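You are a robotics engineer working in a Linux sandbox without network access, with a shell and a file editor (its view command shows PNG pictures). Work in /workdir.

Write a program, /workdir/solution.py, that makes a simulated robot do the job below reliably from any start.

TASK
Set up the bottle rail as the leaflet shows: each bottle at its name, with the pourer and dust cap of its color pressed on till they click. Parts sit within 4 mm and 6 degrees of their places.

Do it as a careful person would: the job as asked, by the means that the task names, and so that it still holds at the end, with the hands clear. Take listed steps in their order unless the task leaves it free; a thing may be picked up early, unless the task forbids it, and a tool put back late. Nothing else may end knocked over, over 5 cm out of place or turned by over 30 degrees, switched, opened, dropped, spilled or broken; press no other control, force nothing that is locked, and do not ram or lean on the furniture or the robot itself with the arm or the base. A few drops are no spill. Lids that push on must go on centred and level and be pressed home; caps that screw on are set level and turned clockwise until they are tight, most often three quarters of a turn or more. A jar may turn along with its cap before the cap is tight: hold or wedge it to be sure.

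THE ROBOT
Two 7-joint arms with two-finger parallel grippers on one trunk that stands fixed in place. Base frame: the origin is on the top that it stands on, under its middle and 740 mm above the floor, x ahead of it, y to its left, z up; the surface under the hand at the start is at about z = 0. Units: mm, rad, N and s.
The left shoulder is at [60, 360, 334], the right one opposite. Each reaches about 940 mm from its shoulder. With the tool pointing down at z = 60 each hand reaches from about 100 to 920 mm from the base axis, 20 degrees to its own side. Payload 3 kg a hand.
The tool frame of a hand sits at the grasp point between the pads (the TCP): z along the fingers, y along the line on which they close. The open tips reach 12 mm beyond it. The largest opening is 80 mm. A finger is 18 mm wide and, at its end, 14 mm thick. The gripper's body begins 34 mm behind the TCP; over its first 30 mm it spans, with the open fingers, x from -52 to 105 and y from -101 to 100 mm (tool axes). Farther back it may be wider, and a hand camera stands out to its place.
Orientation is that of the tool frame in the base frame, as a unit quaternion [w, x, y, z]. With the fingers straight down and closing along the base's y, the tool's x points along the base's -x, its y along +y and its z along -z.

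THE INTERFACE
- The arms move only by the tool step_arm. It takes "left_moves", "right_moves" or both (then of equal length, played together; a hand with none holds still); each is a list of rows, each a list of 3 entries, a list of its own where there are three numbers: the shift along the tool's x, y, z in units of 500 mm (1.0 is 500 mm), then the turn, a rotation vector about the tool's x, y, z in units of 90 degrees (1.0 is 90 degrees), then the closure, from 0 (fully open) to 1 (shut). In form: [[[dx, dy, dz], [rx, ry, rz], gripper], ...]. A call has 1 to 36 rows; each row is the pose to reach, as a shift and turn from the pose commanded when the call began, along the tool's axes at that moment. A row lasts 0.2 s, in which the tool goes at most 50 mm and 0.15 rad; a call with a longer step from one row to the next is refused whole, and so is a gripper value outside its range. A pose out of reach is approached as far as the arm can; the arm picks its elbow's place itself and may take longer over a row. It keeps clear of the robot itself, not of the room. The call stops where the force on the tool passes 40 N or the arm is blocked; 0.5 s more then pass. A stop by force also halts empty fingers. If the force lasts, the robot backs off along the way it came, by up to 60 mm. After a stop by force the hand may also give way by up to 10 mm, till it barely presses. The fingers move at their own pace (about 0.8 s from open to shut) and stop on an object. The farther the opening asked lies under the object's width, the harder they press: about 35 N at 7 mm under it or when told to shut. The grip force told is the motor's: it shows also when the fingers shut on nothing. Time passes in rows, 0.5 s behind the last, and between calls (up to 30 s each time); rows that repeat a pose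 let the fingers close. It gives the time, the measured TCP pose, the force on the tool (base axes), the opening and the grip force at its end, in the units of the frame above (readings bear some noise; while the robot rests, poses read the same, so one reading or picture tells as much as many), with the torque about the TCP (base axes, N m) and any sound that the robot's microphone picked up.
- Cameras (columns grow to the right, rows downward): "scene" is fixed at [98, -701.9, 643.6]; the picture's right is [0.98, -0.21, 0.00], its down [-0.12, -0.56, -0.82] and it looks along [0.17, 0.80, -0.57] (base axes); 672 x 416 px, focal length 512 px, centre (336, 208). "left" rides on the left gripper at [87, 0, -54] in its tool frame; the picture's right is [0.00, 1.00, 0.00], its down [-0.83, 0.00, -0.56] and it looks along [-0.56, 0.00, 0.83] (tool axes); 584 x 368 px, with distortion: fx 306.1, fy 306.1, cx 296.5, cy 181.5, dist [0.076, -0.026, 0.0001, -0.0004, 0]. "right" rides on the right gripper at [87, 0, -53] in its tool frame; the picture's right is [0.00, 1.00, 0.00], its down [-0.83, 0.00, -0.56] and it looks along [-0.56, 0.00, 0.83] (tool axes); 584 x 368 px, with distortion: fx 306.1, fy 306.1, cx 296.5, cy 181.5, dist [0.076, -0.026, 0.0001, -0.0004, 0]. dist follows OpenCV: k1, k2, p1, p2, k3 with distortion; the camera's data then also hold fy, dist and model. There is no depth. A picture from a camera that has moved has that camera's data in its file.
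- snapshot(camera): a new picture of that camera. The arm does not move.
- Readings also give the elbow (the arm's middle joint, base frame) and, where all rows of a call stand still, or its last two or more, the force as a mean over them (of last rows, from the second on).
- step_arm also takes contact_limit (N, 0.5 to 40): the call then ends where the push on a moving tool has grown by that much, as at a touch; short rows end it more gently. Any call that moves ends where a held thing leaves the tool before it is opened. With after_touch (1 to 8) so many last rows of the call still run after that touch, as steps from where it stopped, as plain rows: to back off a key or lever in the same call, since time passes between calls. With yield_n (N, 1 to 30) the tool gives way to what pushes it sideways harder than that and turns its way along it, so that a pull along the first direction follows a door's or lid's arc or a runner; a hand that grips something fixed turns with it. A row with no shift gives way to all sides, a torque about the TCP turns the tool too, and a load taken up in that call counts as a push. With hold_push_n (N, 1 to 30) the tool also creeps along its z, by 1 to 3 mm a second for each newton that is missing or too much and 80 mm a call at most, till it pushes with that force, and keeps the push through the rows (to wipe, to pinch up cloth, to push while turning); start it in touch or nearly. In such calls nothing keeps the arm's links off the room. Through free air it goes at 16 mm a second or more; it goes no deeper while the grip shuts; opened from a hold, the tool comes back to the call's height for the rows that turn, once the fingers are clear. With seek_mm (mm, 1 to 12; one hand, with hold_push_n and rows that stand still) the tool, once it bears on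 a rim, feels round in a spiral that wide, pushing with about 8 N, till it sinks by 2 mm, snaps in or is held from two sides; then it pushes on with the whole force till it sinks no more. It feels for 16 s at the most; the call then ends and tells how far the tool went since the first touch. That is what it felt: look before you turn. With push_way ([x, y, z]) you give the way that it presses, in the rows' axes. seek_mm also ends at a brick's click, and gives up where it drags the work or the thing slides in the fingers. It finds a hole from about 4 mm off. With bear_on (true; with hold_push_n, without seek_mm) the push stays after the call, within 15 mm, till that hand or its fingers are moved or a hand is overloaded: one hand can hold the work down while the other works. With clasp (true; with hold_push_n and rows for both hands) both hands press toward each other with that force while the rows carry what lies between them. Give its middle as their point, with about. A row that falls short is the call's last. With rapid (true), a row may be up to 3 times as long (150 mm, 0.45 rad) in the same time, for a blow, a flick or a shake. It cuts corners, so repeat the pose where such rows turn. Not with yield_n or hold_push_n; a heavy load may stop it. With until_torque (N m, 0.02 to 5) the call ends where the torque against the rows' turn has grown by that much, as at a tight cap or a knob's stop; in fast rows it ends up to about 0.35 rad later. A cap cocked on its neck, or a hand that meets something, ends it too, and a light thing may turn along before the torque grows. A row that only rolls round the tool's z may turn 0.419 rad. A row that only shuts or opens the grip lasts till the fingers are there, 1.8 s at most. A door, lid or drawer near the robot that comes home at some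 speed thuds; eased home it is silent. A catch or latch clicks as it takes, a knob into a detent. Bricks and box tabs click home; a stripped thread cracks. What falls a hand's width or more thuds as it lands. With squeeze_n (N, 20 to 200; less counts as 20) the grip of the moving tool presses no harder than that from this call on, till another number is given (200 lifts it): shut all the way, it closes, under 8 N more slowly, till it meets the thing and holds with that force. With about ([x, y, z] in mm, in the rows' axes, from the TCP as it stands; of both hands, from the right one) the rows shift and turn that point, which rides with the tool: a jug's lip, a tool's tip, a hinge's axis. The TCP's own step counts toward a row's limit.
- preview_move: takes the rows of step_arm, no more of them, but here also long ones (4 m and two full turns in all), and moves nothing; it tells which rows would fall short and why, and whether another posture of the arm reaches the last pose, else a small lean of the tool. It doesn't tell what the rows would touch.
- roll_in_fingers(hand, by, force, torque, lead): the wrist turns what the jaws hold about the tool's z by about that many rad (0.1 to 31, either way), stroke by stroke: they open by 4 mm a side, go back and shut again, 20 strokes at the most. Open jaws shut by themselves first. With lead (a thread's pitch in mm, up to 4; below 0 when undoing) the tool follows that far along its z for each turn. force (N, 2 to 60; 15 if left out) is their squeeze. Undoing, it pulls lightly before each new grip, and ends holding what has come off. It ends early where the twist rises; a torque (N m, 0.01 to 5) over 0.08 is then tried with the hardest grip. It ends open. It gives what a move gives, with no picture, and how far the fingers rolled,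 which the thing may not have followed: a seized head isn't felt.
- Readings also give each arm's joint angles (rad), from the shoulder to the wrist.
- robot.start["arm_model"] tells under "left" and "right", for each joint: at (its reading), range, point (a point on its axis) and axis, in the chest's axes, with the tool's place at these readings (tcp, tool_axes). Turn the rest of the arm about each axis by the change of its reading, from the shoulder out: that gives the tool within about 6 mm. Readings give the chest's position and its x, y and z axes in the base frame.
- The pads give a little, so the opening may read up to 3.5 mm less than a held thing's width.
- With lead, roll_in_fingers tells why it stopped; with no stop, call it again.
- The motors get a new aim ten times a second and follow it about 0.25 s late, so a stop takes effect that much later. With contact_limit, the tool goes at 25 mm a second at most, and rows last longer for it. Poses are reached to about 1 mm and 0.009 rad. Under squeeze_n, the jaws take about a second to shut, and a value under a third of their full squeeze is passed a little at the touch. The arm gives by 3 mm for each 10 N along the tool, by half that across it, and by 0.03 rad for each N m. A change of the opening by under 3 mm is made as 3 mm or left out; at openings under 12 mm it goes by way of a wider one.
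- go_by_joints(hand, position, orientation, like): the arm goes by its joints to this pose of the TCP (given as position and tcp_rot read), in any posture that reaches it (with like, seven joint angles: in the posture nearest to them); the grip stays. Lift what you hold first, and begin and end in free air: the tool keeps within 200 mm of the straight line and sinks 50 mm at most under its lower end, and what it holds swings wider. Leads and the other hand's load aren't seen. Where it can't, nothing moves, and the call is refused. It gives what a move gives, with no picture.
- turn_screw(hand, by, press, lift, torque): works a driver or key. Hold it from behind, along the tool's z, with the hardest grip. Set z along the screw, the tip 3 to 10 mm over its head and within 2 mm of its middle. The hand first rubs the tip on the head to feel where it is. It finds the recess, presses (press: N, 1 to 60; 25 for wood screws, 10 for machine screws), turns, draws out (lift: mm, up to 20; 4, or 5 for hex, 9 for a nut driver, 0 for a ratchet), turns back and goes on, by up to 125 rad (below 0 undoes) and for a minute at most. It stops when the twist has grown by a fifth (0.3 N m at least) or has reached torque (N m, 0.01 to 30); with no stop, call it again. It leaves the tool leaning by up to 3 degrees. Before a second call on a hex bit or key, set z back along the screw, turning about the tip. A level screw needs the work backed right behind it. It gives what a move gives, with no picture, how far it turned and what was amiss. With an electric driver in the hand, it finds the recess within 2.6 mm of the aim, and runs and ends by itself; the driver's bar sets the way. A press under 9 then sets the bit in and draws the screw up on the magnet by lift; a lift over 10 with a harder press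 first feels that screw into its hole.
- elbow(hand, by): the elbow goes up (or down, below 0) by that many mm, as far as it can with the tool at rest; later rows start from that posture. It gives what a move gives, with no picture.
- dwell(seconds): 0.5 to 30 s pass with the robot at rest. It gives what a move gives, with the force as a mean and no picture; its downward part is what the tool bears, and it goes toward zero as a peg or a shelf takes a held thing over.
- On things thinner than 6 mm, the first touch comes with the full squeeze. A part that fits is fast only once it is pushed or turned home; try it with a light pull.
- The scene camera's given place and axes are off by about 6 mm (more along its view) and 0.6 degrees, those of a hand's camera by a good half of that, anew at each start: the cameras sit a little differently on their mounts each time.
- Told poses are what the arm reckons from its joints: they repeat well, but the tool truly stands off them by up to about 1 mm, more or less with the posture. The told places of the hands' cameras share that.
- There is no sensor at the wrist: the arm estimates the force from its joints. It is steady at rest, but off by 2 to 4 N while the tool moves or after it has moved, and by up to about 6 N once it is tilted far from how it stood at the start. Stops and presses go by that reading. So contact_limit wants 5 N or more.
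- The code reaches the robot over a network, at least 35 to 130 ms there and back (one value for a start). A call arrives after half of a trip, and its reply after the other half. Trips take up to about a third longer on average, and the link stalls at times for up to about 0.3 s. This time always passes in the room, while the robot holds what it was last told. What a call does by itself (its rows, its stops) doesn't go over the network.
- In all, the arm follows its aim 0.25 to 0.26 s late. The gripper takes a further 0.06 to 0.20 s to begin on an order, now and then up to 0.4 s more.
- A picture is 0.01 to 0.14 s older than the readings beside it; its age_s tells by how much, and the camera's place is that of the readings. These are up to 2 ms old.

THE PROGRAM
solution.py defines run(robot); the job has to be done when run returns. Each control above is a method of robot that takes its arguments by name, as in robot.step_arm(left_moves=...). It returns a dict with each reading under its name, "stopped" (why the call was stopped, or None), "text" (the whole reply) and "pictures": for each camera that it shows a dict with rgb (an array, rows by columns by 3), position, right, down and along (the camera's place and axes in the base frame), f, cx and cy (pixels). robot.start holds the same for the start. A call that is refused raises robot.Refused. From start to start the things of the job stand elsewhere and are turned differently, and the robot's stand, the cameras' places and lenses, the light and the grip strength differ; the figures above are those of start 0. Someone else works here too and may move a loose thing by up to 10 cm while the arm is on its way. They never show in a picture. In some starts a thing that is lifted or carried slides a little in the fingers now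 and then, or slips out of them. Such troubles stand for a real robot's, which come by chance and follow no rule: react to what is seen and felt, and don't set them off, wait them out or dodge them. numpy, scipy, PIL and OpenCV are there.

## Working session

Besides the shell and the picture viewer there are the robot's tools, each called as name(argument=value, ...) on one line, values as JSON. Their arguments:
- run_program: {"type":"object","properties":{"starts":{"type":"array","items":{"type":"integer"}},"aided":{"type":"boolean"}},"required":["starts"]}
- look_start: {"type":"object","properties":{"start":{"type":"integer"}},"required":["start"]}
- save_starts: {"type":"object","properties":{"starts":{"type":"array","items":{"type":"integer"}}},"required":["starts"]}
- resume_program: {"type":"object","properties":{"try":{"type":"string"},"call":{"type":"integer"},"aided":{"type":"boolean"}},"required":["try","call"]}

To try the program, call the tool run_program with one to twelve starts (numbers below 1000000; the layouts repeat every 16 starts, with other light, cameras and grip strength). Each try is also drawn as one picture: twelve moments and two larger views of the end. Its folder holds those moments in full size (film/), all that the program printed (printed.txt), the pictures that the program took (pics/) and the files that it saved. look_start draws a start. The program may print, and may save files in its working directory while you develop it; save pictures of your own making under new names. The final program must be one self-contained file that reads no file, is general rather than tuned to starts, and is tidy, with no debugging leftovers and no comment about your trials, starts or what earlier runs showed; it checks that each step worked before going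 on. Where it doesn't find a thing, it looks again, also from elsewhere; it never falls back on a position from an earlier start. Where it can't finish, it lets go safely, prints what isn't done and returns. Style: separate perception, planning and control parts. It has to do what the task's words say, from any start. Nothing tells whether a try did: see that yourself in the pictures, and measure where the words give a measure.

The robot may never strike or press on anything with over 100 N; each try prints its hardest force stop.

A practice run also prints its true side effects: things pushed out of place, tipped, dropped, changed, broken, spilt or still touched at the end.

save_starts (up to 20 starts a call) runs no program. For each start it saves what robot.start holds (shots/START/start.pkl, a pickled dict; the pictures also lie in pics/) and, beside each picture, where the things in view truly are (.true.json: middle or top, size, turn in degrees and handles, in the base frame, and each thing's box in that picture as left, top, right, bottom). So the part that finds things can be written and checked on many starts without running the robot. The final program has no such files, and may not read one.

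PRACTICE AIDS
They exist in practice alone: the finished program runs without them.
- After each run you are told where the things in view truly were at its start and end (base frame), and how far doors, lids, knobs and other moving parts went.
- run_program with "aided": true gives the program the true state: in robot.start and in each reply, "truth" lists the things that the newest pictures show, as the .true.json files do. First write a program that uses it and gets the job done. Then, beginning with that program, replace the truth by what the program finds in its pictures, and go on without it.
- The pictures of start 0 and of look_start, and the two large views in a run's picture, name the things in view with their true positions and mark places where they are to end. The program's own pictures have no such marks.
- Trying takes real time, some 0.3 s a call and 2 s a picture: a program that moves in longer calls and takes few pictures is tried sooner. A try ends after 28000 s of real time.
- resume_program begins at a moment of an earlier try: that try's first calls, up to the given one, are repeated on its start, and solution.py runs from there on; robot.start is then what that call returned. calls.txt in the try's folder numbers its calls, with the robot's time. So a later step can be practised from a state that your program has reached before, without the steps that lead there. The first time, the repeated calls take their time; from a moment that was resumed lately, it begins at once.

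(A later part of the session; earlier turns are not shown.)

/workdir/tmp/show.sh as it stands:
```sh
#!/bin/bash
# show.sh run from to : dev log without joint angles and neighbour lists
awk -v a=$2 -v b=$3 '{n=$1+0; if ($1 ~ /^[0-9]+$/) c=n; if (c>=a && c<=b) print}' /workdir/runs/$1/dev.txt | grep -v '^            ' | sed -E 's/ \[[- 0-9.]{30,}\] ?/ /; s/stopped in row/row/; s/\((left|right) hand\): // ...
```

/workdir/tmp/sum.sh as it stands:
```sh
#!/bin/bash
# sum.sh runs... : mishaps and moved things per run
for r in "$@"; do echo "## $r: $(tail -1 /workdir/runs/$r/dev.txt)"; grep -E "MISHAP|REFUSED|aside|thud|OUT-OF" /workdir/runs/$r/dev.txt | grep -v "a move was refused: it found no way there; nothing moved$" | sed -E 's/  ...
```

run_program(starts=[66,57,56,61,53,52], aided=true)

```text
start 66: the program ran to its end; ended at 777 s after 498 calls; force stops 0; side effects: none; picture: runs/019_start66/film.png
truly, at the start (base frame, mm): bottle rail middle [317.0, 149.0, 25.0], turned 7.0 degrees; small light rum bottle middle [343.0, 276.0, 78.0], turned -118.0 degrees; small gold rum bottle middle [346.0, 362.0, 78.0], turned -77.0 degrees; small dark rum bottle middle [158.0, 256.0, 78.0], turned -9.0 degrees; small lime juice bottle middle [484.0, 396.0, 78.0], turned 121.0 degrees; blue pourer middle [463.0, -172.0, 42.0], turned -76.0 degrees; blue dust cap middle [104.0, -226.0, 8.0], turned -83.0 degrees; yellow pourer middle [248.0, -54.0, 19.0], turned 83.0 degrees; yellow dust cap middle [115.0, -104.0, 8.0], turned 17.0 degrees; red pourer middle [523.0, -304.0, 19.0], turned -53.0 degrees; red dust cap middle [215.0, -145.0, 8.0], turned 138.0 degrees; green pourer middle [451.0, -123.0, 42.0], turned -76.0 degrees; green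 dust cap middle [220.0, -198.0, 8.0], turned 101.0 degrees; leaflet middle [661.0, 38.0, 133.0], turned -91.0 degrees; drying block middle [457.0, -148.0, 14.0], turned -76.0 degrees
truly, at the end (base frame, mm): bottle rail middle [317.0, 149.0, 25.0], turned 7.0 degrees; small light rum bottle middle [205.0, 134.0, 86.0], turned -107.0 degrees; small gold rum bottle middle [279.0, 146.0, 86.0], turned -73.0 degrees; small dark rum bottle middle [354.0, 155.0, 86.0], turned -69.0 degrees; small lime juice bottle middle [427.0, 161.0, 86.0], turned 90.0 degrees; blue pourer middle [205.0, 134.0, 177.0], turned -28.0 degrees; blue dust cap middle [205.0, 134.0, 199.0], turned -58.0 degrees; yellow pourer middle [279.0, 146.0, 177.0], turned -71.0 degrees; yellow dust cap middle [279.0, 146.0, 199.0], turned -113.0 degrees; red pourer middle [354.0, 155.0, 177.0], turned -89.0 degrees; red dust cap middle [354.0, 155.0, 199.0], turned -103.0 degrees; green pourer middle [427.0, 161.0, 177.0], turned -58.0 degrees; green dust cap middle [427.0, 161.0, 199.0], turned 37.0 degrees
The blue bottle is in place.
Trying again: the yellow bottle does not go home.
The green bottle is in place.
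The yellow bottle is in place.
The red bottle is in place.
The blue pourer is in place.
The red pourer is in place.
The green pourer is in place.
The yellow pourer is in place.
The yellow cap is in place.
The green cap is in place.
The red cap is in place.
Trying again: the blue cap lies otherwise than planned.
The blue cap is in place.
The bottle rail is set up.

start 57: the program ran to its end; ended at 697 s after 436 calls; force stops 0; side effects: none; picture: runs/019_start57/film.png
truly, at the start (base frame, mm): bottle rail middle [297.0, 150.0, 25.0], turned 0.0 degrees; small light rum bottle middle [248.0, 439.0, 78.0], turned -10.0 degrees; small gold rum bottle middle [438.0, 310.0, 78.0], turned -13.0 degrees; small dark rum bottle middle [246.0, 333.0, 78.0], turned -52.0 degrees; small lime juice bottle middle [517.0, 482.0, 78.0], turned -100.0 degrees; blue pourer middle [427.0, -201.0, 42.0], turned -89.0 degrees; blue dust cap middle [88.0, -224.0, 8.0], turned -86.0 degrees; yellow pourer middle [425.0, -101.0, 42.0], turned -89.0 degrees; yellow dust cap middle [338.0, -101.0, 8.0], turned 104.0 degrees; red pourer middle [428.0, -251.0, 42.0], turned -89.0 degrees; red dust cap middle [273.0, -65.0, 8.0], turned 140.0 degrees; green pourer middle [426.0, -151.0, 42.0], turned -89.0 degrees; green dust cap middle [303.0, -224.0, 8.0], turned 104.0 degrees; leaflet middle [611.0, 127.0, 133.0], turned -98.0 degrees; drying block middle [426.0, -176.0, 14.0], turned -89.0 degrees
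truly, at the end (base frame, mm): bottle rail middle [297.0, 150.0, 25.0], turned 0.0 degrees; small light rum bottle middle [186.0, 151.0, 86.0], turned -130.0 degrees; small gold rum bottle middle [260.0, 150.0, 86.0], turned -13.0 degrees; small dark rum bottle middle [334.0, 150.0, 86.0], turned -40.0 degrees; small lime juice bottle middle [409.0, 148.0, 86.0], turned -173.0 degrees; blue pourer middle [186.0, 151.0, 177.0], turned -49.0 degrees; blue dust cap middle [186.0, 151.0, 199.0], turned -147.0 degrees; yellow pourer middle [260.0, 150.0, 177.0], turned -37.0 degrees; yellow dust cap middle [260.0, 150.0, 199.0], turned -88.0 degrees; red pourer middle [334.0, 150.0, 177.0], turned -57.0 degrees; red dust cap middle [334.0, 150.0, 199.0], turned -74.0 degrees; green pourer middle [409.0, 148.0, 177.0], turned -55.0 degrees; green dust cap middle [409.0, 148.0, 199.0], turned -72.0 degrees
The yellow bottle is in place.
The red bottle is in place.
The green bottle is in place.
The blue bottle is in place.
The yellow pourer is in place.
The red pourer is in place.
The blue pourer is in place.
The green pourer is in place.
The yellow cap is in place.
The red cap is in place.
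The green cap is in place.
The blue cap is in place.
The bottle rail is set up.

start 56: the program ran to its end; ended at 870 s after 526 calls; force stops 0; side effects: none; picture: runs/019_start56/film.png
truly, at the start (base frame, mm): bottle rail middle [276.0, 18.0, 25.0], turned -90.0 degrees; small light rum bottle middle [361.0, 373.0, 78.0], turned 17.0 degrees; small gold rum bottle middle [468.0, 155.0, 78.0], turned 23.0 degrees; small dark rum bottle middle [173.0, 220.0, 78.0], turned 162.0 degrees; small lime juice bottle middle [577.0, 352.0, 78.0], turned -85.0 degrees; blue pourer middle [473.0, -228.0, 14.0], turned 30.0 degrees; blue dust cap middle [318.0, -338.0, 8.0], turned 174.0 degrees; yellow pourer middle [385.0, -156.0, 42.0], turned -70.0 degrees; yellow dust cap middle [92.0, -217.0, 8.0], turned -13.0 degrees; red pourer middle [487.0, -284.0, 14.0], turned -9.0 degrees; red dust cap middle [395.0, -82.0, 8.0], turned -146.0 degrees; green pourer middle [402.0, -203.0, 42.0], turned -70.0 degrees; green dust cap middle [210.0, -314.0, 8.0], turned -165.0 degrees; leaflet middle [647.0, 45.0, 133.0], turned -94.0 degrees; drying block middle [410.0, -226.0, 14.0], turned -70.0 degrees
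truly, at the end (base frame, mm): bottle rail middle [276.0, 18.0, 25.0], turned -90.0 degrees; small light rum bottle middle [279.0, 128.0, 86.0], turned -36.0 degrees; small gold rum bottle middle [275.0, 56.0, 86.0], turned 11.0 degrees; small dark rum bottle middle [276.0, -19.0, 86.0], turned -177.0 degrees; small lime juice bottle middle [276.0, -93.0, 86.0], turned -151.0 degrees; blue pourer middle [279.0, 128.0, 177.0], turned 90.0 degrees; blue dust cap middle [279.0, 128.0, 199.0], turned 26.0 degrees; yellow pourer middle [275.0, 56.0, 177.0], turned -52.0 degrees; yellow dust cap middle [275.0, 56.0, 199.0], turned -23.0 degrees; red pourer middle [276.0, -19.0, 177.0], turned 5.0 degrees; red dust cap middle [276.0, -19.0, 199.0], turned -12.0 degrees; green pourer middle [276.0, -93.0, 177.0], turned -56.0 degrees; green dust cap middle [276.0, -93.0, 199.0], turned 3.0 degrees
The blue bottle is in place.
The yellow bottle is in place.
The green bottle is in place.
The red bottle is in place.
The green pourer is in place.
The yellow pourer is in place.
The red pourer is in place.
The blue pourer is in place.
The blue cap is in place.
The red cap is in place.
The green cap is in place.
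The yellow cap is in place.
The bottle rail is set up.

start 61: the program ran to its end; ended at 963 s after 574 calls; force stops 1, the hardest at 40 N; side effects: none; picture: runs/019_start61/film.png
truly, at the start (base frame, mm): bottle rail middle [293.0, 103.0, 25.0], turned -96.0 degrees; small gold rum bottle middle [403.0, 300.0, 78.0], turned -170.0 degrees; small dark rum bottle middle [149.0, 203.0, 78.0], turned 110.0 degrees; small lime juice bottle middle [463.0, 393.0, 78.0], turned -66.0 degrees; blue pourer middle [264.0, -173.0, 19.0], turned -124.0 degrees; blue dust cap middle [187.0, -304.0, 8.0], turned -25.0 degrees; yellow pourer middle [388.0, -113.0, 42.0], turned -88.0 degrees; yellow dust cap middle [200.0, -162.0, 8.0], turned 78.0 degrees; red pourer middle [480.0, -293.0, 19.0], turned 119.0 degrees; red dust cap middle [316.0, -94.0, 8.0], turned 114.0 degrees; green pourer middle [390.0, -163.0, 42.0], turned -88.0 degrees; green dust cap middle [247.0, -272.0, 8.0], turned 42.0 degrees; leaflet middle [581.0, -17.0, 133.0], turned -93.0 degrees; drying block middle [390.0, -188.0, 14.0], turned -88.0 degrees
truly, at the end (base frame, mm): bottle rail middle [293.0, 103.0, 25.0], turned -96.0 degrees; small light rum bottle middle [307.0, 215.0, 86.0], turned 178.0 degrees; small gold rum bottle middle [298.0, 139.0, 86.0], turned 143.0 degrees; small dark rum bottle middle [289.0, 65.0, 86.0], turned 61.0 degrees; small lime juice bottle middle [279.0, -8.0, 86.0], turned -125.0 degrees; blue pourer middle [307.0, 215.0, 177.0], turned 28.0 degrees; blue dust cap middle [307.0, 215.0, 199.0], turned 53.0 degrees; yellow pourer middle [298.0, 139.0, 177.0], turned -106.0 degrees; yellow dust cap middle [298.0, 139.0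, 199.0], turned -32.0 degrees; red pourer middle [289.0, 65.0, 177.0], turned -140.0 degrees; red dust cap middle [289.0, 65.0, 199.0], turned -23.0 degrees; green pourer middle [279.0, -8.0, 177.0], turned -100.0 degrees; green dust cap middle [279.0, -8.0, 199.0], turned -53.0 degrees
The yellow bottle is in place.
The green bottle is in place.
The blue bottle is in place.
The red bottle is in place.
The green pourer is in place.
The yellow pourer is in place.
The blue pourer is in place.
The red pourer is in place.
Trying again: the green cap slipped out of the fingers.
The green cap is in place.
Trying again: the yellow cap has not stayed in its seat.
The red cap is in place.
The blue cap is in place.
The yellow cap is in place.
The bottle rail is set up.

start 53: the program ran to its end; ended at 960 s after 569 calls; force stops 0; side effects: none; picture: runs/019_start53/film.png
truly, at the start (base frame, mm): bottle rail middle [315.0, 67.0, 25.0], turned 26.0 degrees; small light rum bottle middle [207.0, 328.0, 78.0], turned 69.0 degrees; small gold rum bottle middle [396.0, 226.0, 78.0], turned -23.0 degrees; small dark rum bottle middle [343.0, 378.0, 78.0], turned 157.0 degrees; small lime juice bottle middle [440.0, 315.0, 78.0], turned 166.0 degrees; blue pourer middle [334.0, -305.0, 19.0], turned 79.0 degrees; blue dust cap middle [254.0, -375.0, 8.0], turned -35.0 degrees; yellow pourer middle [354.0, -86.0, 19.0], turned 72.0 degrees; yellow dust cap middle [163.0, -110.0, 8.0], turned 167.0 degrees; red pourer middle [473.0, -318.0, 19.0], turned -72.0 degrees; red dust cap middle [261.0, -99.0, 8.0], turned 114.0 degrees; green pourer middle [385.0, -225.0, 42.0], turned -90.0 degrees; green dust cap middle [224.0, -299.0, 8.0], turned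 -33.0 degrees; drying block middle [385.0, -250.0, 14.0], turned -90.0 degrees; leaflet middle [661.0, 37.0, 133.0], turned -91.0 degrees
truly, at the end (base frame, mm): bottle rail middle [315.0, 67.0, 25.0], turned 26.0 degrees; small light rum bottle middle [213.0, 19.0, 86.0], turned -1.0 degrees; small gold rum bottle middle [282.0, 49.0, 86.0], turned -8.0 degrees; small dark rum bottle middle [348.0, 82.0, 86.0], turned -124.0 degrees; small lime juice bottle middle [417.0, 114.0, 86.0], turned 173.0 degrees; blue pourer middle [213.0, 19.0, 177.0], turned 31.0 degrees; blue dust cap middle [213.0, 19.0, 199.0], turned -58.0 degrees; yellow pourer middle [282.0, 49.0, 177.0], turned -78.0 degrees; yellow dust cap middle [236.0, 48.0, 66.0], turned -151.0 degrees; red pourer middle [348.0, 82.0, 177.0], turned -60.0 degrees; red dust cap middle [348.0, 82.0, 199.0], turned -61.0 degrees; green pourer middle [417.0, 114.0, 177.0], turned -93.0 degrees; green dust cap middle [417.0, 114.0, 199.0], turned -53.0 degrees
The yellow bottle is in place.
The red bottle is in place.
The green bottle is in place.
The blue bottle is in place.
The green pourer is in place.
The red pourer is in place.
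The yellow pourer is in place.
Trying again: the blue pourer slipped out of the fingers.
The blue pourer is in place.
Trying again: the right arm stopped short.
The green cap is in place.
The blue cap is in place.
The red cap is in place.
Trying again: the yellow cap lies otherwise than planned.
Trying again: the yellow cap slipped out of the fingers.
Trying again: the yellow cap is nowhere to be seen.
Not done: yellow cap.

start 52: the program ran to its end; ended at 247 s after 145 calls; force stops 0; side effects: none; picture: runs/019_start52/film.png
truly, at the start (base frame, mm): bottle rail middle [316.0, 69.0, 25.0], turned 164.0 degrees; small light rum bottle middle [213.0, 424.0, 78.0], turned 83.0 degrees; small gold rum bottle middle [381.0, 268.0, 78.0], turned -7.0 degrees; small dark rum bottle middle [191.0, 275.0, 78.0], turned 51.0 degrees; small lime juice bottle middle [464.0, 400.0, 78.0], turned 144.0 degrees; blue pourer middle [495.0, -230.0, 42.0], turned -66.0 degrees; blue dust cap middle [267.0, -294.0, 8.0], turned 1.0 degrees; yellow pourer middle [347.0, -133.0, 19.0], turned 99.0 degrees; red pourer middle [292.0, -353.0, 19.0], turned -177.0 degrees; red dust cap middle [266.0, -159.0, 8.0], turned 173.0 degrees; green pourer middle [475.0, -184.0, 42.0], turned -66.0 degrees; green dust cap middle [241.0, -235.0, 8.0], turned 12.0 degrees; leaflet middle [631.0, 203.0, 133.0], turned -89.0 degrees; drying block middle [485.0, -207.0, 14.0], turned -66.0 degrees
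truly, at the end (base frame, mm): bottle rail middle [316.0, 69.0, 25.0], turned 164.0 degrees; small light rum bottle middle [422.0, 39.0, 86.0], turned 13.0 degrees; small gold rum bottle middle [352.0, 59.0, 86.0], turned -9.0 degrees; small dark rum bottle middle [241.0, 265.0, 78.0], turned 48.0 degrees; small lime juice bottle middle [210.0, 99.0, 86.0], turned -94.0 degrees; blue pourer middle [495.0, -230.0, 42.0], turned -66.0 degrees; blue dust cap middle [267.0, -294.0, 8.0], turned 1.0 degrees; yellow pourer middle [347.0, -133.0, 19.0], turned 99.0 degrees; red pourer middle [292.0, -353.0, 19.0], turned -177.0 degrees; red dust cap middle [266.0, -159.0, 8.0], turned 173.0 degrees; green pourer middle [475.0, -184.0, 42.0], turned -66.0 degrees; green dust cap middle [241.0, -235.0, 8.0], turned 12.0 degrees; leaflet middle [631.0, 203.0, 133.0], turned -89.0 degrees
The yellow bottle is in place.
The green bottle is in place.
The blue bottle is in place.
Trying again: the right arm cannot go on that way.
Trying again: a move was refused: it found no way there; nothing moved.
Trying again: a move was refused: it found no way there; nothing moved.
Trying again: a move was refused: it found no way there; nothing moved.
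Stopped: the red bottle cannot be put down.
Not done: red bottle, blue pourer, yellow pourer, red pourer, green pourer, blue cap, yellow cap, red cap, green cap.
```

```bash
cd /workdir; tmp/sum.sh 019_start66 019_start57 019_start56 019_start61 019_start53 019_start52
```

```text
## 019_start66: 498  777 real 1484 cpu 164
108  160 MISHAP the yellow bottle does not go home
==== choose left blue cap [ 104. -225.    8.] aside az 345 lean 20 h 16 open 44 cost 2.7 cpu 6
436  663 MISHAP the blue cap lies otherwise than planned
==== choose left blue cap [ 104. -228.    8.] aside az 345 lean 20 h 16 open 45 cost 3.2 cpu 6
451  689 plan_move_aside [ 322. -240.    8.]
## 019_start57: 435  697 real 1348 cpu 172
124  243   REFUSED go_by_joints left  [267.8028747325761, 72.13814571576117, 439.66432492763846] [-0.3538723163947474, 0.432482796
==== choose left blue cap [  89. -224.    8.] aside az 0 lean 20 h 16 open 38 cost 2.1 cpu 7
388  621 plan_move_aside [ 311. -405.    8.]
## 019_start56: 525  870 real 1639 cpu 214
226  388   REFUSED go_by_joints left  [277.33546058423553, -18.512986986098582, 325.35046504258025] [0.8203073435269637, 0.2906154
==== choose right blue pourer [ 476. -234.   15.] aside az 180 lean -20 h 51 open 17 cost 5.0 cpu 5
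258  440 plan_move_aside [ 576. -365.   15.]
==== choose left red cap [396. -83.   8.] aside az 180 lean -35 h 16 open 35 cost 1.1 cpu 12
347  584 plan_move_aside [407. 275.   8.]
==== choose left green cap [ 210. -313.    8.] aside az 0 lean 20 h 16 open 36 cost 1.5 cpu 12
397  670 plan_move_aside [ 294. -345.    8.]
==== choose left yellow cap [  91. -216.    8.] aside az 270 lean 20 h 16 open 53 cost 3.1 cpu 8
453  764 plan_move_aside [323. 318.   8.]
## 019_start61: 574  962 real 1791 cpu 246
285  493 MISHAP the green cap slipped out of the fingers
==== choose left yellow cap [ 200. -163.    8.] aside az 180 lean 0 h 16 open 36 cost 0.8 cpu 14
339  584 plan_move_aside [453. 365.   9.]
393  662   st l 1  [316.9, 143.3, 197.7] F [-1.0, -0.8, -1.8] w 33.8 0.0  HEARD thud, thud
395  663 MISHAP the yellow cap has not stayed in its seat
==== choose right red cap [316. -94.   8.] aside az 345 lean 12 h 16 open 44 cost 2.9 cpu 15
416  708 plan_move_aside [ 324. -436.    8.]
==== choose left blue cap [ 186. -305.    8.] aside az 195 lean 20 h 16 open 40 cost 3.8 cpu 11
472  808 plan_move_aside [ 316. -416.    8.]
==== choose left yellow cap [447. 197.   8.] aside az 15 lean 0 h 16 open 44 cost 2.8 cpu 5
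528  889 plan_move_aside [454. 335.   8.]
## 019_start53: 568  960 real 1713 cpu 232
254  453   gj l [ 264. -106.  158.] dq 0.34 dt 2.4 off 1.33  STOP stopped (left hand): the held thing left the tool; the commanded
254  453 MISHAP the blue pourer slipped out of the fingers
273  489   REFUSED go_by_joints right  [213.88673576433246, 20.209134979652518, 316.9528044668064] [0.2013200056538507, -0.7746277
313  550 MISHAP the right arm stopped short
==== choose left yellow cap [ 164. -109.    8.] aside az 210 lean 0 h 16 open 51 cost 2.3 cpu 17
472  782 plan_move_aside [323. 278.   8.]
485  831 MISHAP the yellow cap lies otherwise than planned
512  865   st l 4 8.0 [285.4, 43.4, 212.4] F [-0.6, 4.3, 1.2] w 11.1 0.2  STOP stopped in row 3 (left hand): the held thing left t
512  865 MISHAP the yellow cap slipped out of the fingers
563  949 MISHAP the yellow cap is nowhere to be seen
## 019_start52: 136  247 real 532 cpu 76
122  222   st r 8  [191.2, 274.3, 310.1] F [0.5, -3.1, -3.6] w 26.6 38.8  OUT-OF-REACH
122  222 MISHAP the right arm cannot go on that way
125  226   REFUSED go_by_joints right  [190.05424590571604, 273.2845918691845, 338.95923096080145] [0.24649648937528695, 0.6250312
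126  227   REFUSED go_by_joints right  [190.05424590571604, 273.2845918691845, 338.95923096080145] [0.24649648937528695, 0.6250312
127  228   REFUSED go_by_joints right  [190.05424590571604, 273.2845918691845, 338.95923096080145] [0.24649648937528695, 0.6250312
128  229   REFUSED go_by_joints right  [190.05425054180083, 273.2846070750121, 338.9592292147346] [0.5297954218726191, 0.453236346
129  230   REFUSED go_by_joints right  [190.05425054180083, 273.2846070750121, 338.9592292147346] [0.5297954218726191, 0.453236346
129  230   REFUSED go_by_joints right  [198.61048926716447, 269.0750246914076, 335.56031595630645] [0.44989771093630954, 0.4886181
131  234   REFUSED go_by_joints right  [190.05424906405196, 273.2846037867828, 338.95922980726664] [0.06598328141931709, 1.0051824
132  235   REFUSED go_by_joints right  [190.05424906405196, 273.2846037867828, 338.95922980726664] [0.06598328141931709, 1.0051824
133  237   REFUSED go_by_joints right  [190.05424906405196, 273.2846037867828, 338.95922980726664] [0.06598328141931709, 1.0051824
```

```bash
cd /workdir; grep -v '^            ' runs/019_start52/dev.txt | awk '{n=$1+0; if ($1 ~ /^[0-9]+$/) c=n; if (c>=108) print}' | grep -v "MISHAP a move" | sed 's/a move was refused: it found no way there; nothing moved//' | python3 -c "
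import sys,re
for l in sys.stdin: print(re.sub(r'(\d+\.\d\d)\d+',r'\1',l.rstrip())[:210])"
```

```text
108  196   st r 2  [422.5, 38.0, 181.5] F [0.9, -2.8, -1.1] w 48.3 0.1 [ 0.7   0.17 -0.01  2.43  1.87  0.79 -2.53]
110  197   (truth moved) small light rum bottle [423.0, 39.0, 137.0] -> [422.0, 39.0, 86.0] 0
110  197 measure_seated blue bottle 0.26 shift [-0.   0.6  0.5] err(depth,lat,z) [ 0.1 -0.7 -0. ] tilt 0/0
111  199   st r 4  [422.5, 39.0, 295.8] F [1.3, -2.6, -0.7] w 48.3 0.0 [ 0.69 -0.1   0.01  2.46  1.64  0.73 -2.2 ]
111  199
==== choose right red bottle [190. 273.  73.]  az 160 lean 60 h 143 open 48 cost 1.9 cpu 10
112  211   gj r [268. 245. 241.] dq 0.77 dt 12.4 off 0.07 [ 1.03  0.54 -0.05  1.69  1.04  1.44 -2.26]
113  212   st r 2  [267.5, 244.9, 191.1] F [0.4, -3.6, 0.1] w 48.3 0.0 [ 1.01  0.62 -0.03  1.68  1.04  1.4  -2.33]
115  213 find_parts
116  215   st r 2  [222.1, 264.0, 162.0] F [-0.5, -3.5, 0.9] w 48.3 0.0 [ 1.09  0.65 -0.02  1.71  1.1   1.31 -2.34]
119  217   st r 1  [216.1, 265.4, 158.5] F [-0.5, -2.9, 0.5] w 48.3 0.1 [ 1.09  0.65 -0.01  1.72  1.11  1.3  -2.35]
120  219   st r 6 8.0 [191.2, 274.6, 144.0] F [-0.5, -4.1, 0.1] w 48.3 0.1 [ 1.12  0.67  0.01  1.73  1.13  1.24 -2.35]
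120  219 take_hold 0.95 err(depth,lat,z) [-0.7 -0.   0.2] tilt 0/0
121  220   st r 1  [191.6, 274.3, 143.7] F [-0.4, -4.0, 0.1] w 26.6 38.8 [ 1.12  0.68  0.01  1.73  1.13  1.25 -2.35]
122  222   st r 8  [191.2, 274.3, 310.1] F [0.5, -3.1, -3.6] w 26.6 38.8 [ 1.1   0.41  0.01  1.73  1.06  1.38 -2.12]  OUT-OF-REACH
122  222 MISHAP the right arm cannot go on that way
123  223   st r 1  [215.8, 265.4, 325.3] F [-0.4, -2.7, -3.3] w 26.6 39.9 [ 1.07  0.4  -0.    1.7   1.04  1.43 -2.11]
124  224   st r 1  [240.0, 256.7, 340.4] F [0.5, -2.8, -3.0] w 26.6 39.4 [ 1.03  0.4  -0.01  1.66  1.02  1.49 -2.1 ]
125  226   gj r [250. 240. 327.] dq 0.73 dt 2.3 off 0.01 [ 0.39  0.46  0.72  1.77  0.78  1.27 -2.01]
125  226   REFUSED go_by_joints right  [190.05, 273.28, 338.95] [0.24, 0.62, 1.07, 1.76, 0.57, 1.10, -1.84] [ 0.39  0.45  0.71  1.77   0.78  1.27 -2.01]
126  227   gj r [218. 257. 324.] dq 0.19 dt 1.2 off 0.01 [ 0.31  0.54  0.91  1.77  0.68  1.19 -1.93]
126  227   REFUSED go_by_joints right  [190.05, 273.28, 338.95] [0.24, 0.62, 1.07, 1.76, 0.57, 1.10, -1.84] [ 0.31  0.54  0.90  1.77  0.67  1.18 -1.93 ]
127  228   gj r [203. 265. 329.] dq 0.09 dt 1.2 off 0.01 [ 0.27  0.59  1.    1.77  0.62  1.15 -1.88]
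127  228   REFUSED go_by_joints right  [190.05, 273.28, 338.95] [0.24, 0.62, 1.07, 1.76, 0.57, 1.10, -1.84] [ 0.27  0.59  1.     1.76  0.61  1.14 -1.87]
128  229   st r 1  [227.6, 256.3, 344.9] F [-0.5, -3.1, -3.4] w 26.6 38.8 [ 0.24  0.58  1.    1.73  0.6   1.21 -1.87]
128  229   REFUSED go_by_joints right  [190.05, 273.28, 338.95] [0.52, 0.45, 0.69, 1.74, 0.81, 1.23, -1.97] [ 0.23  0.58  0.99  1.73  0.60  1.21 -1.86]
129  230   gj r [207. 265. 336.] dq 0.14 dt 1.2 off 0.02 [ 0.37  0.52  0.86  1.74  0.7   1.22 -1.92]
129  230   REFUSED go_by_joints right  [190.05, 273.28, 338.95] [0.52, 0.45, 0.69, 1.74, 0.81, 1.23, -1.97] [ 0.37   0.52  0.86  1.74   0.70  1.21 -1.92]
129  230   REFUSED go_by_joints right  [198.61, 269.07, 335.56] [0.44, 0.48, 0.77, 1.74, 0.76, 1.22, -1.94] [ 0.37   0.52  0.86  1.74   0.70  1.21 -1.92]
130  232   st r 1  [231.7, 256.2, 351.1] F [-1.0, -3.0, -3.1] w 26.6 39.4 [ 0.34  0.52  0.86  1.7   0.69  1.28 -1.91]
131  234   gj r [401. 216. 314.] dq 0.35 dt 2.4 off 0.01 [-0.01  0.84  1.1   1.6   0.34  1.18 -1.78]
131  234   REFUSED go_by_joints right  [190.05, 273.28, 338.95] [0.06, 1.00, 1.41, 1.79, 0.06, 0.99, -1.53] [-0.01  0.84  1.1    1.59  0.34  1.18 -1.77]
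132  235   gj r [295. 254. 316.] dq 0.16 dt 1.1 off 0.01 [ 0.03  0.92  1.26  1.7   0.21  1.08 -1.66]
132  235   REFUSED go_by_joints right  [190.05, 273.28, 338.95] [0.06, 1.00, 1.41, 1.79, 0.06, 0.99, -1.53] [ 0.02  0.92  1.26   1.69  0.20  1.08 -1.65]
133  237   gj r [242. 266. 325.] dq 0.08 dt 1.9 off 0.01 [ 0.04  0.96  1.34  1.75  0.14  1.04 -1.6 ]
133  237   REFUSED go_by_joints right  [190.05, 273.28, 338.95] [0.06, 1.00, 1.41, 1.79, 0.06, 0.99, -1.53] [ 0.04  0.96  1.33  1.74  0.13  1.04  -1.60]
134  245   st r 35 8.0 [242.5, 266.3, 155.5] F [0.7, -3.3, -2.5] w 26.6 38.8 [ 0.15  1.17  1.13  1.77  0.05  0.88 -1.77]
135  246   st r 35 8.0 [241.7, 266.8, 144.3] F [0.3, -3.2, -1.3] w 26.6 39.2 [ 0.16  1.18  1.12  1.76  0.04  0.87 -1.78]  STOP stopped in row 5 (right hand): the force on the tool changed by as much as was aske
136  247   st r 1  [242.8, 266.4, 144.2] F [0.1, -3.3, -0.4] w 41.6 0.1 [ 0.16  1.18  1.12  1.76  0.04  0.87 -1.78]
136  247 real 532 cpu 76
```

```bash
cd /workdir; tmp/show.sh 019_start66 46 110 150 | grep -v "measure_rail" | head -70
```

```text
 46   85   st r 3  [206.7, 137.3, 202.3] F [-0.3, -1.4, -3.2] w 26.9 28.5 
 48   86 measure_held blue bottle 0.88 shift [-0.   0.1 -0.5] turn 0.1 err(depth,lat,z) [0.7 0.1 1.3] tilt 0/1
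 48   86 push_home goal [206.3 138.1 149.4] slant 13
 49   87   st r 1  [206.1, 137.9, 201.9] F [0.2, -1.9, -2.3] w 26.9 29.4 
 50   90   st r 12 8.0 [206.4, 138.0, 151.2] F [-1.3, -1.1, -1.9] w 26.9 28.2  STOP row 12 limit
 51   91   st r 1  [206.4, 138.0, 151.3] F [-1.4, -0.9, 0.2] w 47.7 0.0 
 52   92   st r 2  [206.2, 137.6, 181.3] F [-0.7, -0.8, 0.5] w 47.7 0.0 
 54   93   (truth moved) small light rum bottle [207.0, 135.0, 137.0] -> [207.0, 135.0, 86.0] 0
 54   93 measure_seated blue bottle 0.66 shift [ 0.4 -0.1 -0.4] err(depth,lat,z) [ 0.9  0.1 -0.9] tilt 0/0
 55   95   st r 4  [206.4, 138.6, 294.7] F [0.7, -0.7, -0.4] w 47.7 0.1 
 55   95 
==== choose right yellow bottle [348. 360.  72.]  az 140 lean 30 h 143 open 48 cost 0.7 cpu 9
 56  107   gj r [384. 330. 225.] dq 1.23 dt 11.9 off 0.04 
 57  108   st r 1  [384.2, 330.0, 225.7] F [-0.2, -0.6, 1.6] w 47.7 0.2 
 59  109 find_parts 
 60  110   st r 2  [359.3, 350.9, 176.4] F [-0.3, -1.1, 0.9] w 47.7 0.2 
 63  113   st r 1  [356.4, 353.2, 169.5] F [0.7, -0.6, 1.1] w 47.7 0.0 
 64  115   st r 7 8.0 [344.5, 363.0, 142.8] F [0.9, -2.4, 1.7] w 47.7 0.1 
 64  115 take_hold 0.76 err(depth,lat,z) [ 1.6  0.2 -0.6] tilt 0/0
 65  116   st r 1  [345.1, 363.1, 144.0] F [0.2, -2.8, 3.8] w 26.9 28.7 
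 66  118   st r 8  [344.7, 363.3, 338.3] F [-0.2, -1.0, -4.0] w 26.9 29.3 
 67  121   gj r [280. 145. 296.] dq 0.95 dt 3.2 off 0.06 
 69  122 measure_held yellow bottle 0.83 shift [-0.5  0.2  0.5] turn 1.1 err(depth,lat,z) [ 0.5 -0.3  1.3] tilt 1/0
 70  124   st r 3  [277.7, 144.8, 238.1] F [0.6, -1.6, -2.2] w 26.9 29.0 
 72  125 measure_held yellow bottle 0.87 shift [-0.2 -0.1 -0. ] turn 0.2 err(depth,lat,z) [-0.  -0.2  1.6] tilt 0/1
 73  126   st r 3  [277.9, 144.6, 203.0] F [0.1, -1.9, -1.7] w 26.9 29.1 
 75  128 measure_held yellow bottle 0.90 shift [ 0.1 -0.1  0. ] turn 0.1 err(depth,lat,z) [-0.2 -0.1  1.6] tilt 0/1
 75  128 push_home goal [277.5 144.7 151.1] slant 29
 76  129   st r 1  [277.7, 144.5, 203.2] F [0.0, -1.9, -1.7] w 26.9 28.3 
 77  130   st r 12 8.0 [277.0, 144.8, 187.0] F [0.6, -1.7, -1.7] w 26.9 29.3  STOP row 6 limit
 78  131   st r 1  [277.6, 144.1, 203.0] F [0.2, -0.3, -1.7] w 26.9 29.1 
 79  132   st r 2  [277.7, 144.3, 203.1] F [0.2, -0.5, -1.8] w 26.9 29.2 
 81  133 measure_held yellow bottle 0.90 shift [ 0.  0. -0.] turn 0.1 err(depth,lat,z) [ 1.  -0.1  1.4] tilt 0/1
 81  133 push_home goal [279.7 145.  151.1] slant 29
 82  134   st r 1  [280.5, 144.9, 203.5] F [0.0, -0.6, -1.2] w 26.9 29.4 
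 83  136   st r 12 8.0 [279.0, 144.7, 187.3] F [-0.5, -1.4, -1.1] w 26.9 28.5  STOP row 5 limit
 84  137   st r 1  [280.7, 144.7, 203.1] F [0.7, -0.9, -3.7] w 26.9 29.1 
 85  138   st r 2  [278.9, 144.1, 202.8] F [0.8, -0.6, -3.0] w 26.9 28.8 
 87  139 measure_held yellow bottle 0.90 shift [-0.9  0.1  0.4] turn 0.4 err(depth,lat,z) [-0.   0.4  1.3] tilt 0/1
 87  139 push_home goal [275.2 144.2 151. ] slant 28
 88  140   st r 1  [276.7, 144.3, 203.4] F [1.5, -0.4, -3.0] w 26.9 29.2 
 89  142   st r 12 8.0 [275.8, 143.9, 187.1] F [0.7, -0.5, -2.2] w 26.9 28.9  STOP row 5 limit
 90  143   st r 1  [276.8, 143.8, 202.2] F [1.1, -0.6, -2.5] w 26.9 29.6 
 91  144   st r 2  [278.6, 144.6, 202.2] F [0.7, -0.3, -2.0] w 26.9 29.5 
 93  145 measure_held yellow bottle 0.89 shift [-0.3 -0.1  0.2] turn 0.1 err(depth,lat,z) [ 0.2 -0.2  0.9] tilt 0/1
 93  145 push_home goal [277.4 144.6 151. ] slant 28
 94  146   st r 1  [278.5, 144.6, 202.3] F [0.7, -0.5, -1.8] w 26.9 29.3 
 95  148   st r 12 8.0 [277.6, 144.7, 187.0] F [0.4, -1.4, -1.5] w 26.9 29.3  STOP row 5 limit
 96  148   st r 1  [278.0, 144.2, 203.1] F [0.1, -1.8, -2.9] w 26.9 28.5 
 97  150   st r 2  [278.1, 144.3, 203.0] F [0.3, -2.0, -2.7] w 26.9 29.0 
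 99  151 measure_held yellow bottle 0.89 shift [-0.  -0.1  0.1] turn 0.1 err(depth,lat,z) [ 0.3 -0.1  1.5] tilt 0/1
 99  151 push_home goal [277.8 142.7 151. ] slant 28
100  152   st r 1  [278.1, 143.0, 203.2] F [0.1, -1.6, -2.7] w 26.9 29.6 
101  153   st r 12 8.0 [277.7, 143.4, 187.0] F [0.1, -1.0, -1.5] w 26.9 29.2  STOP row 6 limit
102  154   st r 1  [278.6, 142.7, 202.9] F [-0.5, -0.9, -1.8] w 26.9 29.0 
103  155   st r 2  [278.4, 143.6, 203.0] F [0.2, -1.4, -2.2] w 26.9 28.9 
105  156 measure_held yellow bottle 0.91 shift [-0.  0.  0.] turn 0.1 err(depth,lat,z) [0.4 0.4 1.8] tilt 0/1
105  156 push_home goal [277.  146.5 151.1] slant 28
106  158   st r 1  [277.9, 145.9, 203.2] F [0.1, -1.7, -2.0] w 26.9 28.9 
107  159   st r 12 8.0 [277.1, 145.3, 187.2] F [-0.9, -1.2, 0.2] w 26.9 28.7  STOP row 5 limit
108  160   st r 1  [277.6, 145.9, 202.6] F [-1.1, 0.0, -2.8] w 26.9 28.7 
108  160 MISHAP the yellow bottle does not go home
109  161   st r 1  [278.3, 144.9, 233.0] F [-0.1, -0.4, -2.7] w 26.9 29.2 
110  162   st r 1  [291.6, 148.0, 259.5] F [-0.4, 0.0, -1.8] w 26.9 29.2 
```

```bash
cd /workdir; cp solution.py tmp/sol_019.py; grep -E '^ (76|77|78) ' runs/019_start66/dev.txt | cut -c1-140;  grep -E '^(1[5-9][0-9]|2[01][0-9]) ' runs/019_start66/dev.txt | grep -E 'choose|8.0 \[27|push_home' | cut -c1-150 | head; cat > solution.py <<'E'
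import numpy as np
def run(robot):
    r=robot.start
    from scipy.spatial.transform import Rotation as Ro
    R=Ro.from_quat(np.roll(r['right_tcp_rot'],-1)).as_matrix()
    def rows(ds): return [[(R.T@np.array(d)/500).tolist(),[0,0,0],1] for d in ds]
    for i in range(9):
        o=robot.step_arm(right_moves=rows([[0,0,-3]])); print(o['right_position'],o['right_contact_force'],o['right_wrist_torque'],o['right_joint angles'],o['stopped'])
        if o['stopped'] or abs(o['right_contact_force'][2])>20: break
    robot.snapshot(camera='right'); robot.snapshot(camera='scene')
E
```

```text
 76  129   st r 1  [277.7, 144.5, 203.2] F [0.0, -1.9, -1.7] w 26.9 28.3 [ 0.96  0.34  0.09  1.94  0.37  1.22 -2.46] 
 77  130   st r 12 8.0 [277.0, 144.8, 187.0] F [0.6, -1.7, -1.7] w 26.9 29.3 [ 1.    0.37  0.05  1.94  0.39  1.2  -2.48]  STOP stopped in ro
 78  131   st r 1  [277.6, 144.1, 203.0] F [0.2, -0.3, -1.7] w 26.9 29.1 [ 0.99  0.34  0.06  1.94  0.38  1.23 -2.47] 
164  256 push_home goal [278.3 147.3 148. ] slant 14
166  260   st r 12 8.0 [279.6, 148.0, 151.2] F [-0.6, 0.2, -0.9] w 26.6 29.5 [ 1.14  0.25  0.01  2.32  0.41  0.43 -1.15]  STOP stopped in row 12 (righ
193  300 push_home goal [352.8 154.9 150.9] slant 45
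```

resume_program(try="019_start66", call=76, aided=true)

```text
start 66: the program ran to its end; ended at 137 s after 11 calls; force stops 0; side effects: sr bottle yellow is still touched; picture: runs/020_start66/film.png
truly, at the start (base frame, mm): bottle rail middle [317.0, 149.0, 25.0], turned 7.0 degrees; small light rum bottle middle [343.0, 276.0, 78.0], turned -118.0 degrees; small gold rum bottle middle [346.0, 362.0, 78.0], turned -77.0 degrees; small dark rum bottle middle [158.0, 256.0, 78.0], turned -9.0 degrees; small lime juice bottle middle [484.0, 396.0, 78.0], turned 121.0 degrees; blue pourer middle [463.0, -172.0, 42.0], turned -76.0 degrees; blue dust cap middle [104.0, -226.0, 8.0], turned -83.0 degrees; yellow pourer middle [248.0, -54.0, 19.0], turned 83.0 degrees; yellow dust cap middle [115.0, -104.0, 8.0], turned 17.0 degrees; red pourer middle [523.0, -304.0, 19.0], turned -53.0 degrees; red dust cap middle [215.0, -145.0, 8.0], turned 138.0 degrees; green pourer middle [451.0, -123.0, 42.0], turned -76.0 degrees; green dust cap middle [220.0, -198.0, 8.0], turned 101.0 degrees; leaflet middle [661.0, 38.0, 133.0], turned -91.0 degrees; drying block middle [457.0, -148.0, 14.0], turned -76.0 degrees
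truly, at the end (base frame, mm): bottle rail middle [317.0, 149.0, 25.0], turned 7.0 degrees; small light rum bottle middle [207.0, 135.0, 86.0], turned -107.0 degrees; small gold rum bottle middle [280.0, 146.0, 120.0], turned -24.0 degrees; small dark rum bottle middle [158.0, 256.0, 78.0], turned -9.0 degrees; small lime juice bottle middle [484.0, 396.0, 78.0], turned 121.0 degrees; blue dust cap middle [104.0, -226.0, 8.0], turned -83.0 degrees; yellow pourer middle [248.0, -54.0, 19.0], turned 83.0 degrees; yellow dust cap middle [115.0, -104.0, 8.0], turned 17.0 degrees; red dust cap middle [215.0, -145.0, 8.0], turned 138.0 degrees; drying block middle [457.0, -148.0, 14.0], turned -76.0 degrees; leaflet middle [661.0, 38.0, 133.0], turned -91.0 degrees
[277.6, 144.7, 200.2] [-0.3, -1.3, -1.3] [0.15, -0.16, -0.2] [0.958, 0.347, 0.096, 1.939, 0.372, 1.218, -2.463] None
[277.3, 144.7, 197.2] [0.5, -1.3, -1.2] [0.14, -0.01, -0.13] [0.956, 0.351, 0.096, 1.941, 0.372, 1.211, -2.464] None
[278.1, 144.4, 194.3] [0.3, -1.3, -1.1] [0.09, -0.11, -0.07] [0.956, 0.356, 0.096, 1.941, 0.372, 1.206, -2.468] None
[277.9, 144.6, 191.5] [0.2, -1.3, -1.7] [0.15, 0.0, -0.12] [0.956, 0.361, 0.098, 1.943, 0.372, 1.201, -2.468] None
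[277.8, 144.6, 188.7] [0.5, -0.4, -1.9] [-0.04, 0.05, -0.14] [1.0, 0.365, 0.051, 1.943, 0.389, 1.201, -2.482] None
[277.6, 144.6, 187.0] [-0.7, -1.8, 3.6] [-0.03, -0.13, -0.14] [0.998, 0.368, 0.052, 1.943, 0.389, 1.199, -2.482] None
[278.2, 145.0, 187.2] [-3.1, -3.9, 11.9] [-0.06, 0.12, -0.04] [0.997, 0.372, 0.052, 1.936, 0.389, 1.206, -2.482] None
[277.9, 145.2, 187.2] [-3.7, -5.4, 18.7] [-0.17, 0.07, -0.04] [0.997, 0.372, 0.054, 1.937, 0.387, 1.204, -2.48] None
[278.1, 145.5, 187.4] [-4.8, -7.4, 26.1] [-0.24, 0.22, -0.01] [0.997, 0.374, 0.054, 1.934, 0.387, 1.206, -2.477] None
```

```bash
cd /workdir; ls runs/020_start66/pics; python3 - <<'E'
import cv2,glob,numpy as np
f=sorted(glob.glob('runs/020_start66/pics/*.png')); a=cv2.imread([x for x in f if 'right' in x][-1]); b=cv2.imread([x for x in f if 'scene' in x][-1]); c=cv2.imread(sorted(glob.glob('runs/020_start66/film/*'))[-1])
r=lambda i:cv2.resize(i,(800,500),interpolation=cv2.INTER_CUBIC)
cv2.imwrite('tmp/v.png',np.hstack([r(a),r(b)]))
E
```

```text
103_right.json
103_right.png
104_scene.json
104_scene.png
```

View /workdir/tmp/v.png

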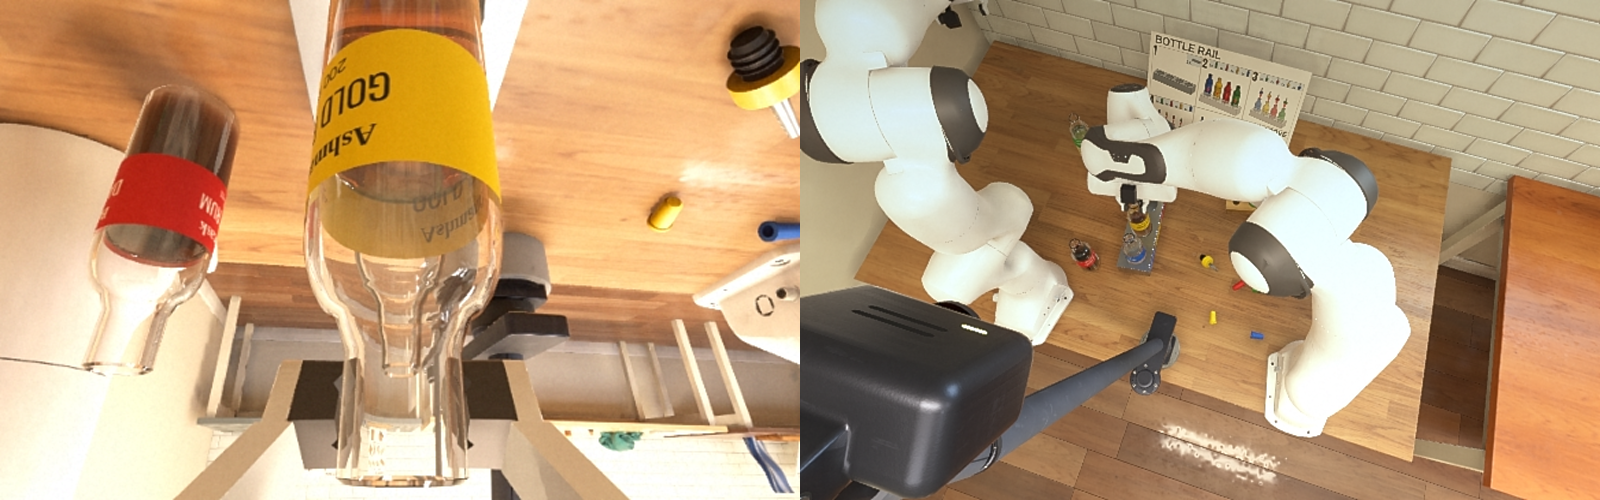

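```bash
cd /workdir; grep -E '^ (3[0-9]|4[0-9]|7[0-9]) ' runs/019_start66/dev.txt | grep measure_rail | cut -c1-150; cat > solution.py <<'E'
import numpy as np
def run(robot):
    r=robot.start
    from scipy.spatial.transform import Rotation as Ro
    R=Ro.from_quat(np.roll(r['right_tcp_rot'],-1)).as_matrix(); P=[np.array(r['right_position'])]
    def go(ps,**k):
        o=robot.step_arm(right_moves=[[(R.T@(np.array(d)-P[0])/500).tolist(),[0,0,0],1] for d in ps],**k); P[0]=np.array(o['right_position']) if o['stopped'] else np.array(ps[-1]); return o
    for dy in (-6,-4,-2,0,2,4):
        s=''
        for dx in (-6,-4,-2,0,2,4):
            x,y=277.6+dx,144.6+dy
            go([[P[0][0],P[0][1],200],[x,y,200]]); o=go([[x,y,z] for z in (195,190,185,180,175)],contact_limit=8)
            s+=' | %.0f %s %s'%(o['right_position'][2],(np.array(o['right_position'][:2])-[277.6,144.6]).round(0).astype(int),np.round(o['right_contact_force']).astype(int))
        print(dy,s)
    go([[P[0][0],P[0][1],200]]); t=robot.snapshot(camera='right')['truth']; print([x for x in t if 'rail' in x['name'] or 'gold' in x['name']])
E
```

```text
 45   83 measure_rail 0.88 n134 shift [-0.7  0.8  0. ] true [317.0, 149.0, 25.0] got [316.6 150.    0. ]
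 48   86 measure_rail 0.86 n272 shift [-0.6  0.7  0. ] true [317.0, 149.0, 25.0] got [316.6 149.9   0. ]
 72  125 measure_rail 0.00 n0 shift [0. 0. 0.] true [317.0, 149.0, 25.0] got [316.6 149.9   0. ]
 75  128 measure_rail 0.95 n17 shift [ 0.2 -1.3  0. ] true [317.0, 149.0, 25.0] got [316.8 148.6   0. ]
```

resume_program(try="019_start66", call=76, aided=true)

```text
start 66: the program ran to its end; ended at 217 s after 74 calls; force stops 0; side effects: sr bottle yellow is still touched; picture: runs/021_start66/film.png
truly, at the start (base frame, mm): bottle rail middle [317.0, 149.0, 25.0], turned 7.0 degrees; small light rum bottle middle [343.0, 276.0, 78.0], turned -118.0 degrees; small gold rum bottle middle [346.0, 362.0, 78.0], turned -77.0 degrees; small dark rum bottle middle [158.0, 256.0, 78.0], turned -9.0 degrees; small lime juice bottle middle [484.0, 396.0, 78.0], turned 121.0 degrees; blue pourer middle [463.0, -172.0, 42.0], turned -76.0 degrees; blue dust cap middle [104.0, -226.0, 8.0], turned -83.0 degrees; yellow pourer middle [248.0, -54.0, 19.0], turned 83.0 degrees; yellow dust cap middle [115.0, -104.0, 8.0], turned 17.0 degrees; red pourer middle [523.0, -304.0, 19.0], turned -53.0 degrees; red dust cap middle [215.0, -145.0, 8.0], turned 138.0 degrees; green pourer middle [451.0, -123.0, 42.0], turned -76.0 degrees; green dust cap middle [220.0, -198.0, 8.0], turned 101.0 degrees; leaflet middle [661.0, 38.0, 133.0], turned -91.0 degrees; drying block middle [457.0, -148.0, 14.0], turned -76.0 degrees
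truly, at the end (base frame, mm): bottle rail middle [317.0, 148.0, 25.0], turned 7.0 degrees; small light rum bottle middle [207.0, 135.0, 86.0], turned -107.0 degrees; small gold rum bottle middle [287.0, 149.0, 132.0], turned -22.0 degrees; small dark rum bottle middle [158.0, 256.0, 78.0], turned -9.0 degrees; small lime juice bottle middle [484.0, 396.0, 78.0], turned 121.0 degrees; blue dust cap middle [104.0, -226.0, 8.0], turned -83.0 degrees; yellow pourer middle [248.0, -54.0, 19.0], turned 83.0 degrees; yellow dust cap middle [115.0, -104.0, 8.0], turned 17.0 degrees; red dust cap middle [215.0, -145.0, 8.0], turned 138.0 degrees; green pourer middle [451.0, -123.0, 42.0], turned -76.0 degrees; green dust cap middle [220.0, -198.0, 8.0], turned 101.0 degrees; drying block middle [457.0, -148.0, 14.0], turned -76.0 degrees; leaflet middle [661.0, 38.0, 133.0], turned -91.0 degrees
-6  | 188 [-4 -4] [1 1 0] | 195 [-5 -8] [-1 -2 -1] | 188 [-2 -4] [ 0  0 -2] | 195 [ 0 -8] [ 0 -1 -3] | 175 [ 1 -4] [-1  1 -1] | 195 [ 4 -6] [ 1 -1 -2]
-4  | 189 [-5 -3] [ 1  0 -1] | 189 [-5 -4] [ 1 -2 -2] | 189 [-2 -4] [ 1  0 -1] | 175 [ 0 -4] [ 0  0 -1] | 174 [ 1 -4] [-1  0 -2] | 189 [ 3 -5] [-1  0 -2]
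-2  | 190 [-4 -2] [ 1  0 -1] | 190 [-5 -2] [ 2 -1 -1] | 175 [-3 -2] [ 1  0 -1] | 175 [-1 -2] [ 1  0 -1] | 189 [ 0 -2] [ 0 -1 -2] | 196 [ 5 -2] [-1 -1 -2]
0  | 175 [-6 -1] [ 3 -3 -1] | 189 [-4 -1] [ 1 -1 -1] | 189 [-2  0] [ 0 -1 -2] | 195 [0 1] [ 0 -1 -2] | 195 [2 0] [ 0 -1 -2] | 195 [3 0] [ 1 -2 -2]
2  | 189 [-6  0] [ 2 -1 -2] | 196 [-4  3] [ 0  0 -1] | 195 [-2  3] [ 0  0 -2] | 195 [0 2] [-1 -1 -1] | 195 [2 2] [ 0 -1 -1] | 195 [4 2] [ 0 -1 -1]
4  | 196 [-6  4] [ 0 -1 -1] | 196 [-4  3] [ 1 -1 -2] | 196 [-3  4] [ 0 -2 -2] | 196 [0 4] [ 0 -1 -1] | 196 [1 4] [ 1 -1 -1] | 196 [4 4] [ 0  0 -1]
[{'name': 'bottle rail', 'centre': [317.0, 148.0, 25.0], 'size': [304.0, 84.0, 50.0], 'yaw': 7.0, 'tilt': 0, 'foot_top_z': [0.0, 50.0]}, {'name': 'small gold rum bottle', 'centre': [287.0, 149.0, 132.0], 'size': [52.0, 52.0, 155.0], 'yaw': -22.0, 'tilt': 2, 'foot_top_z': [53.0, 210.0]}]
```

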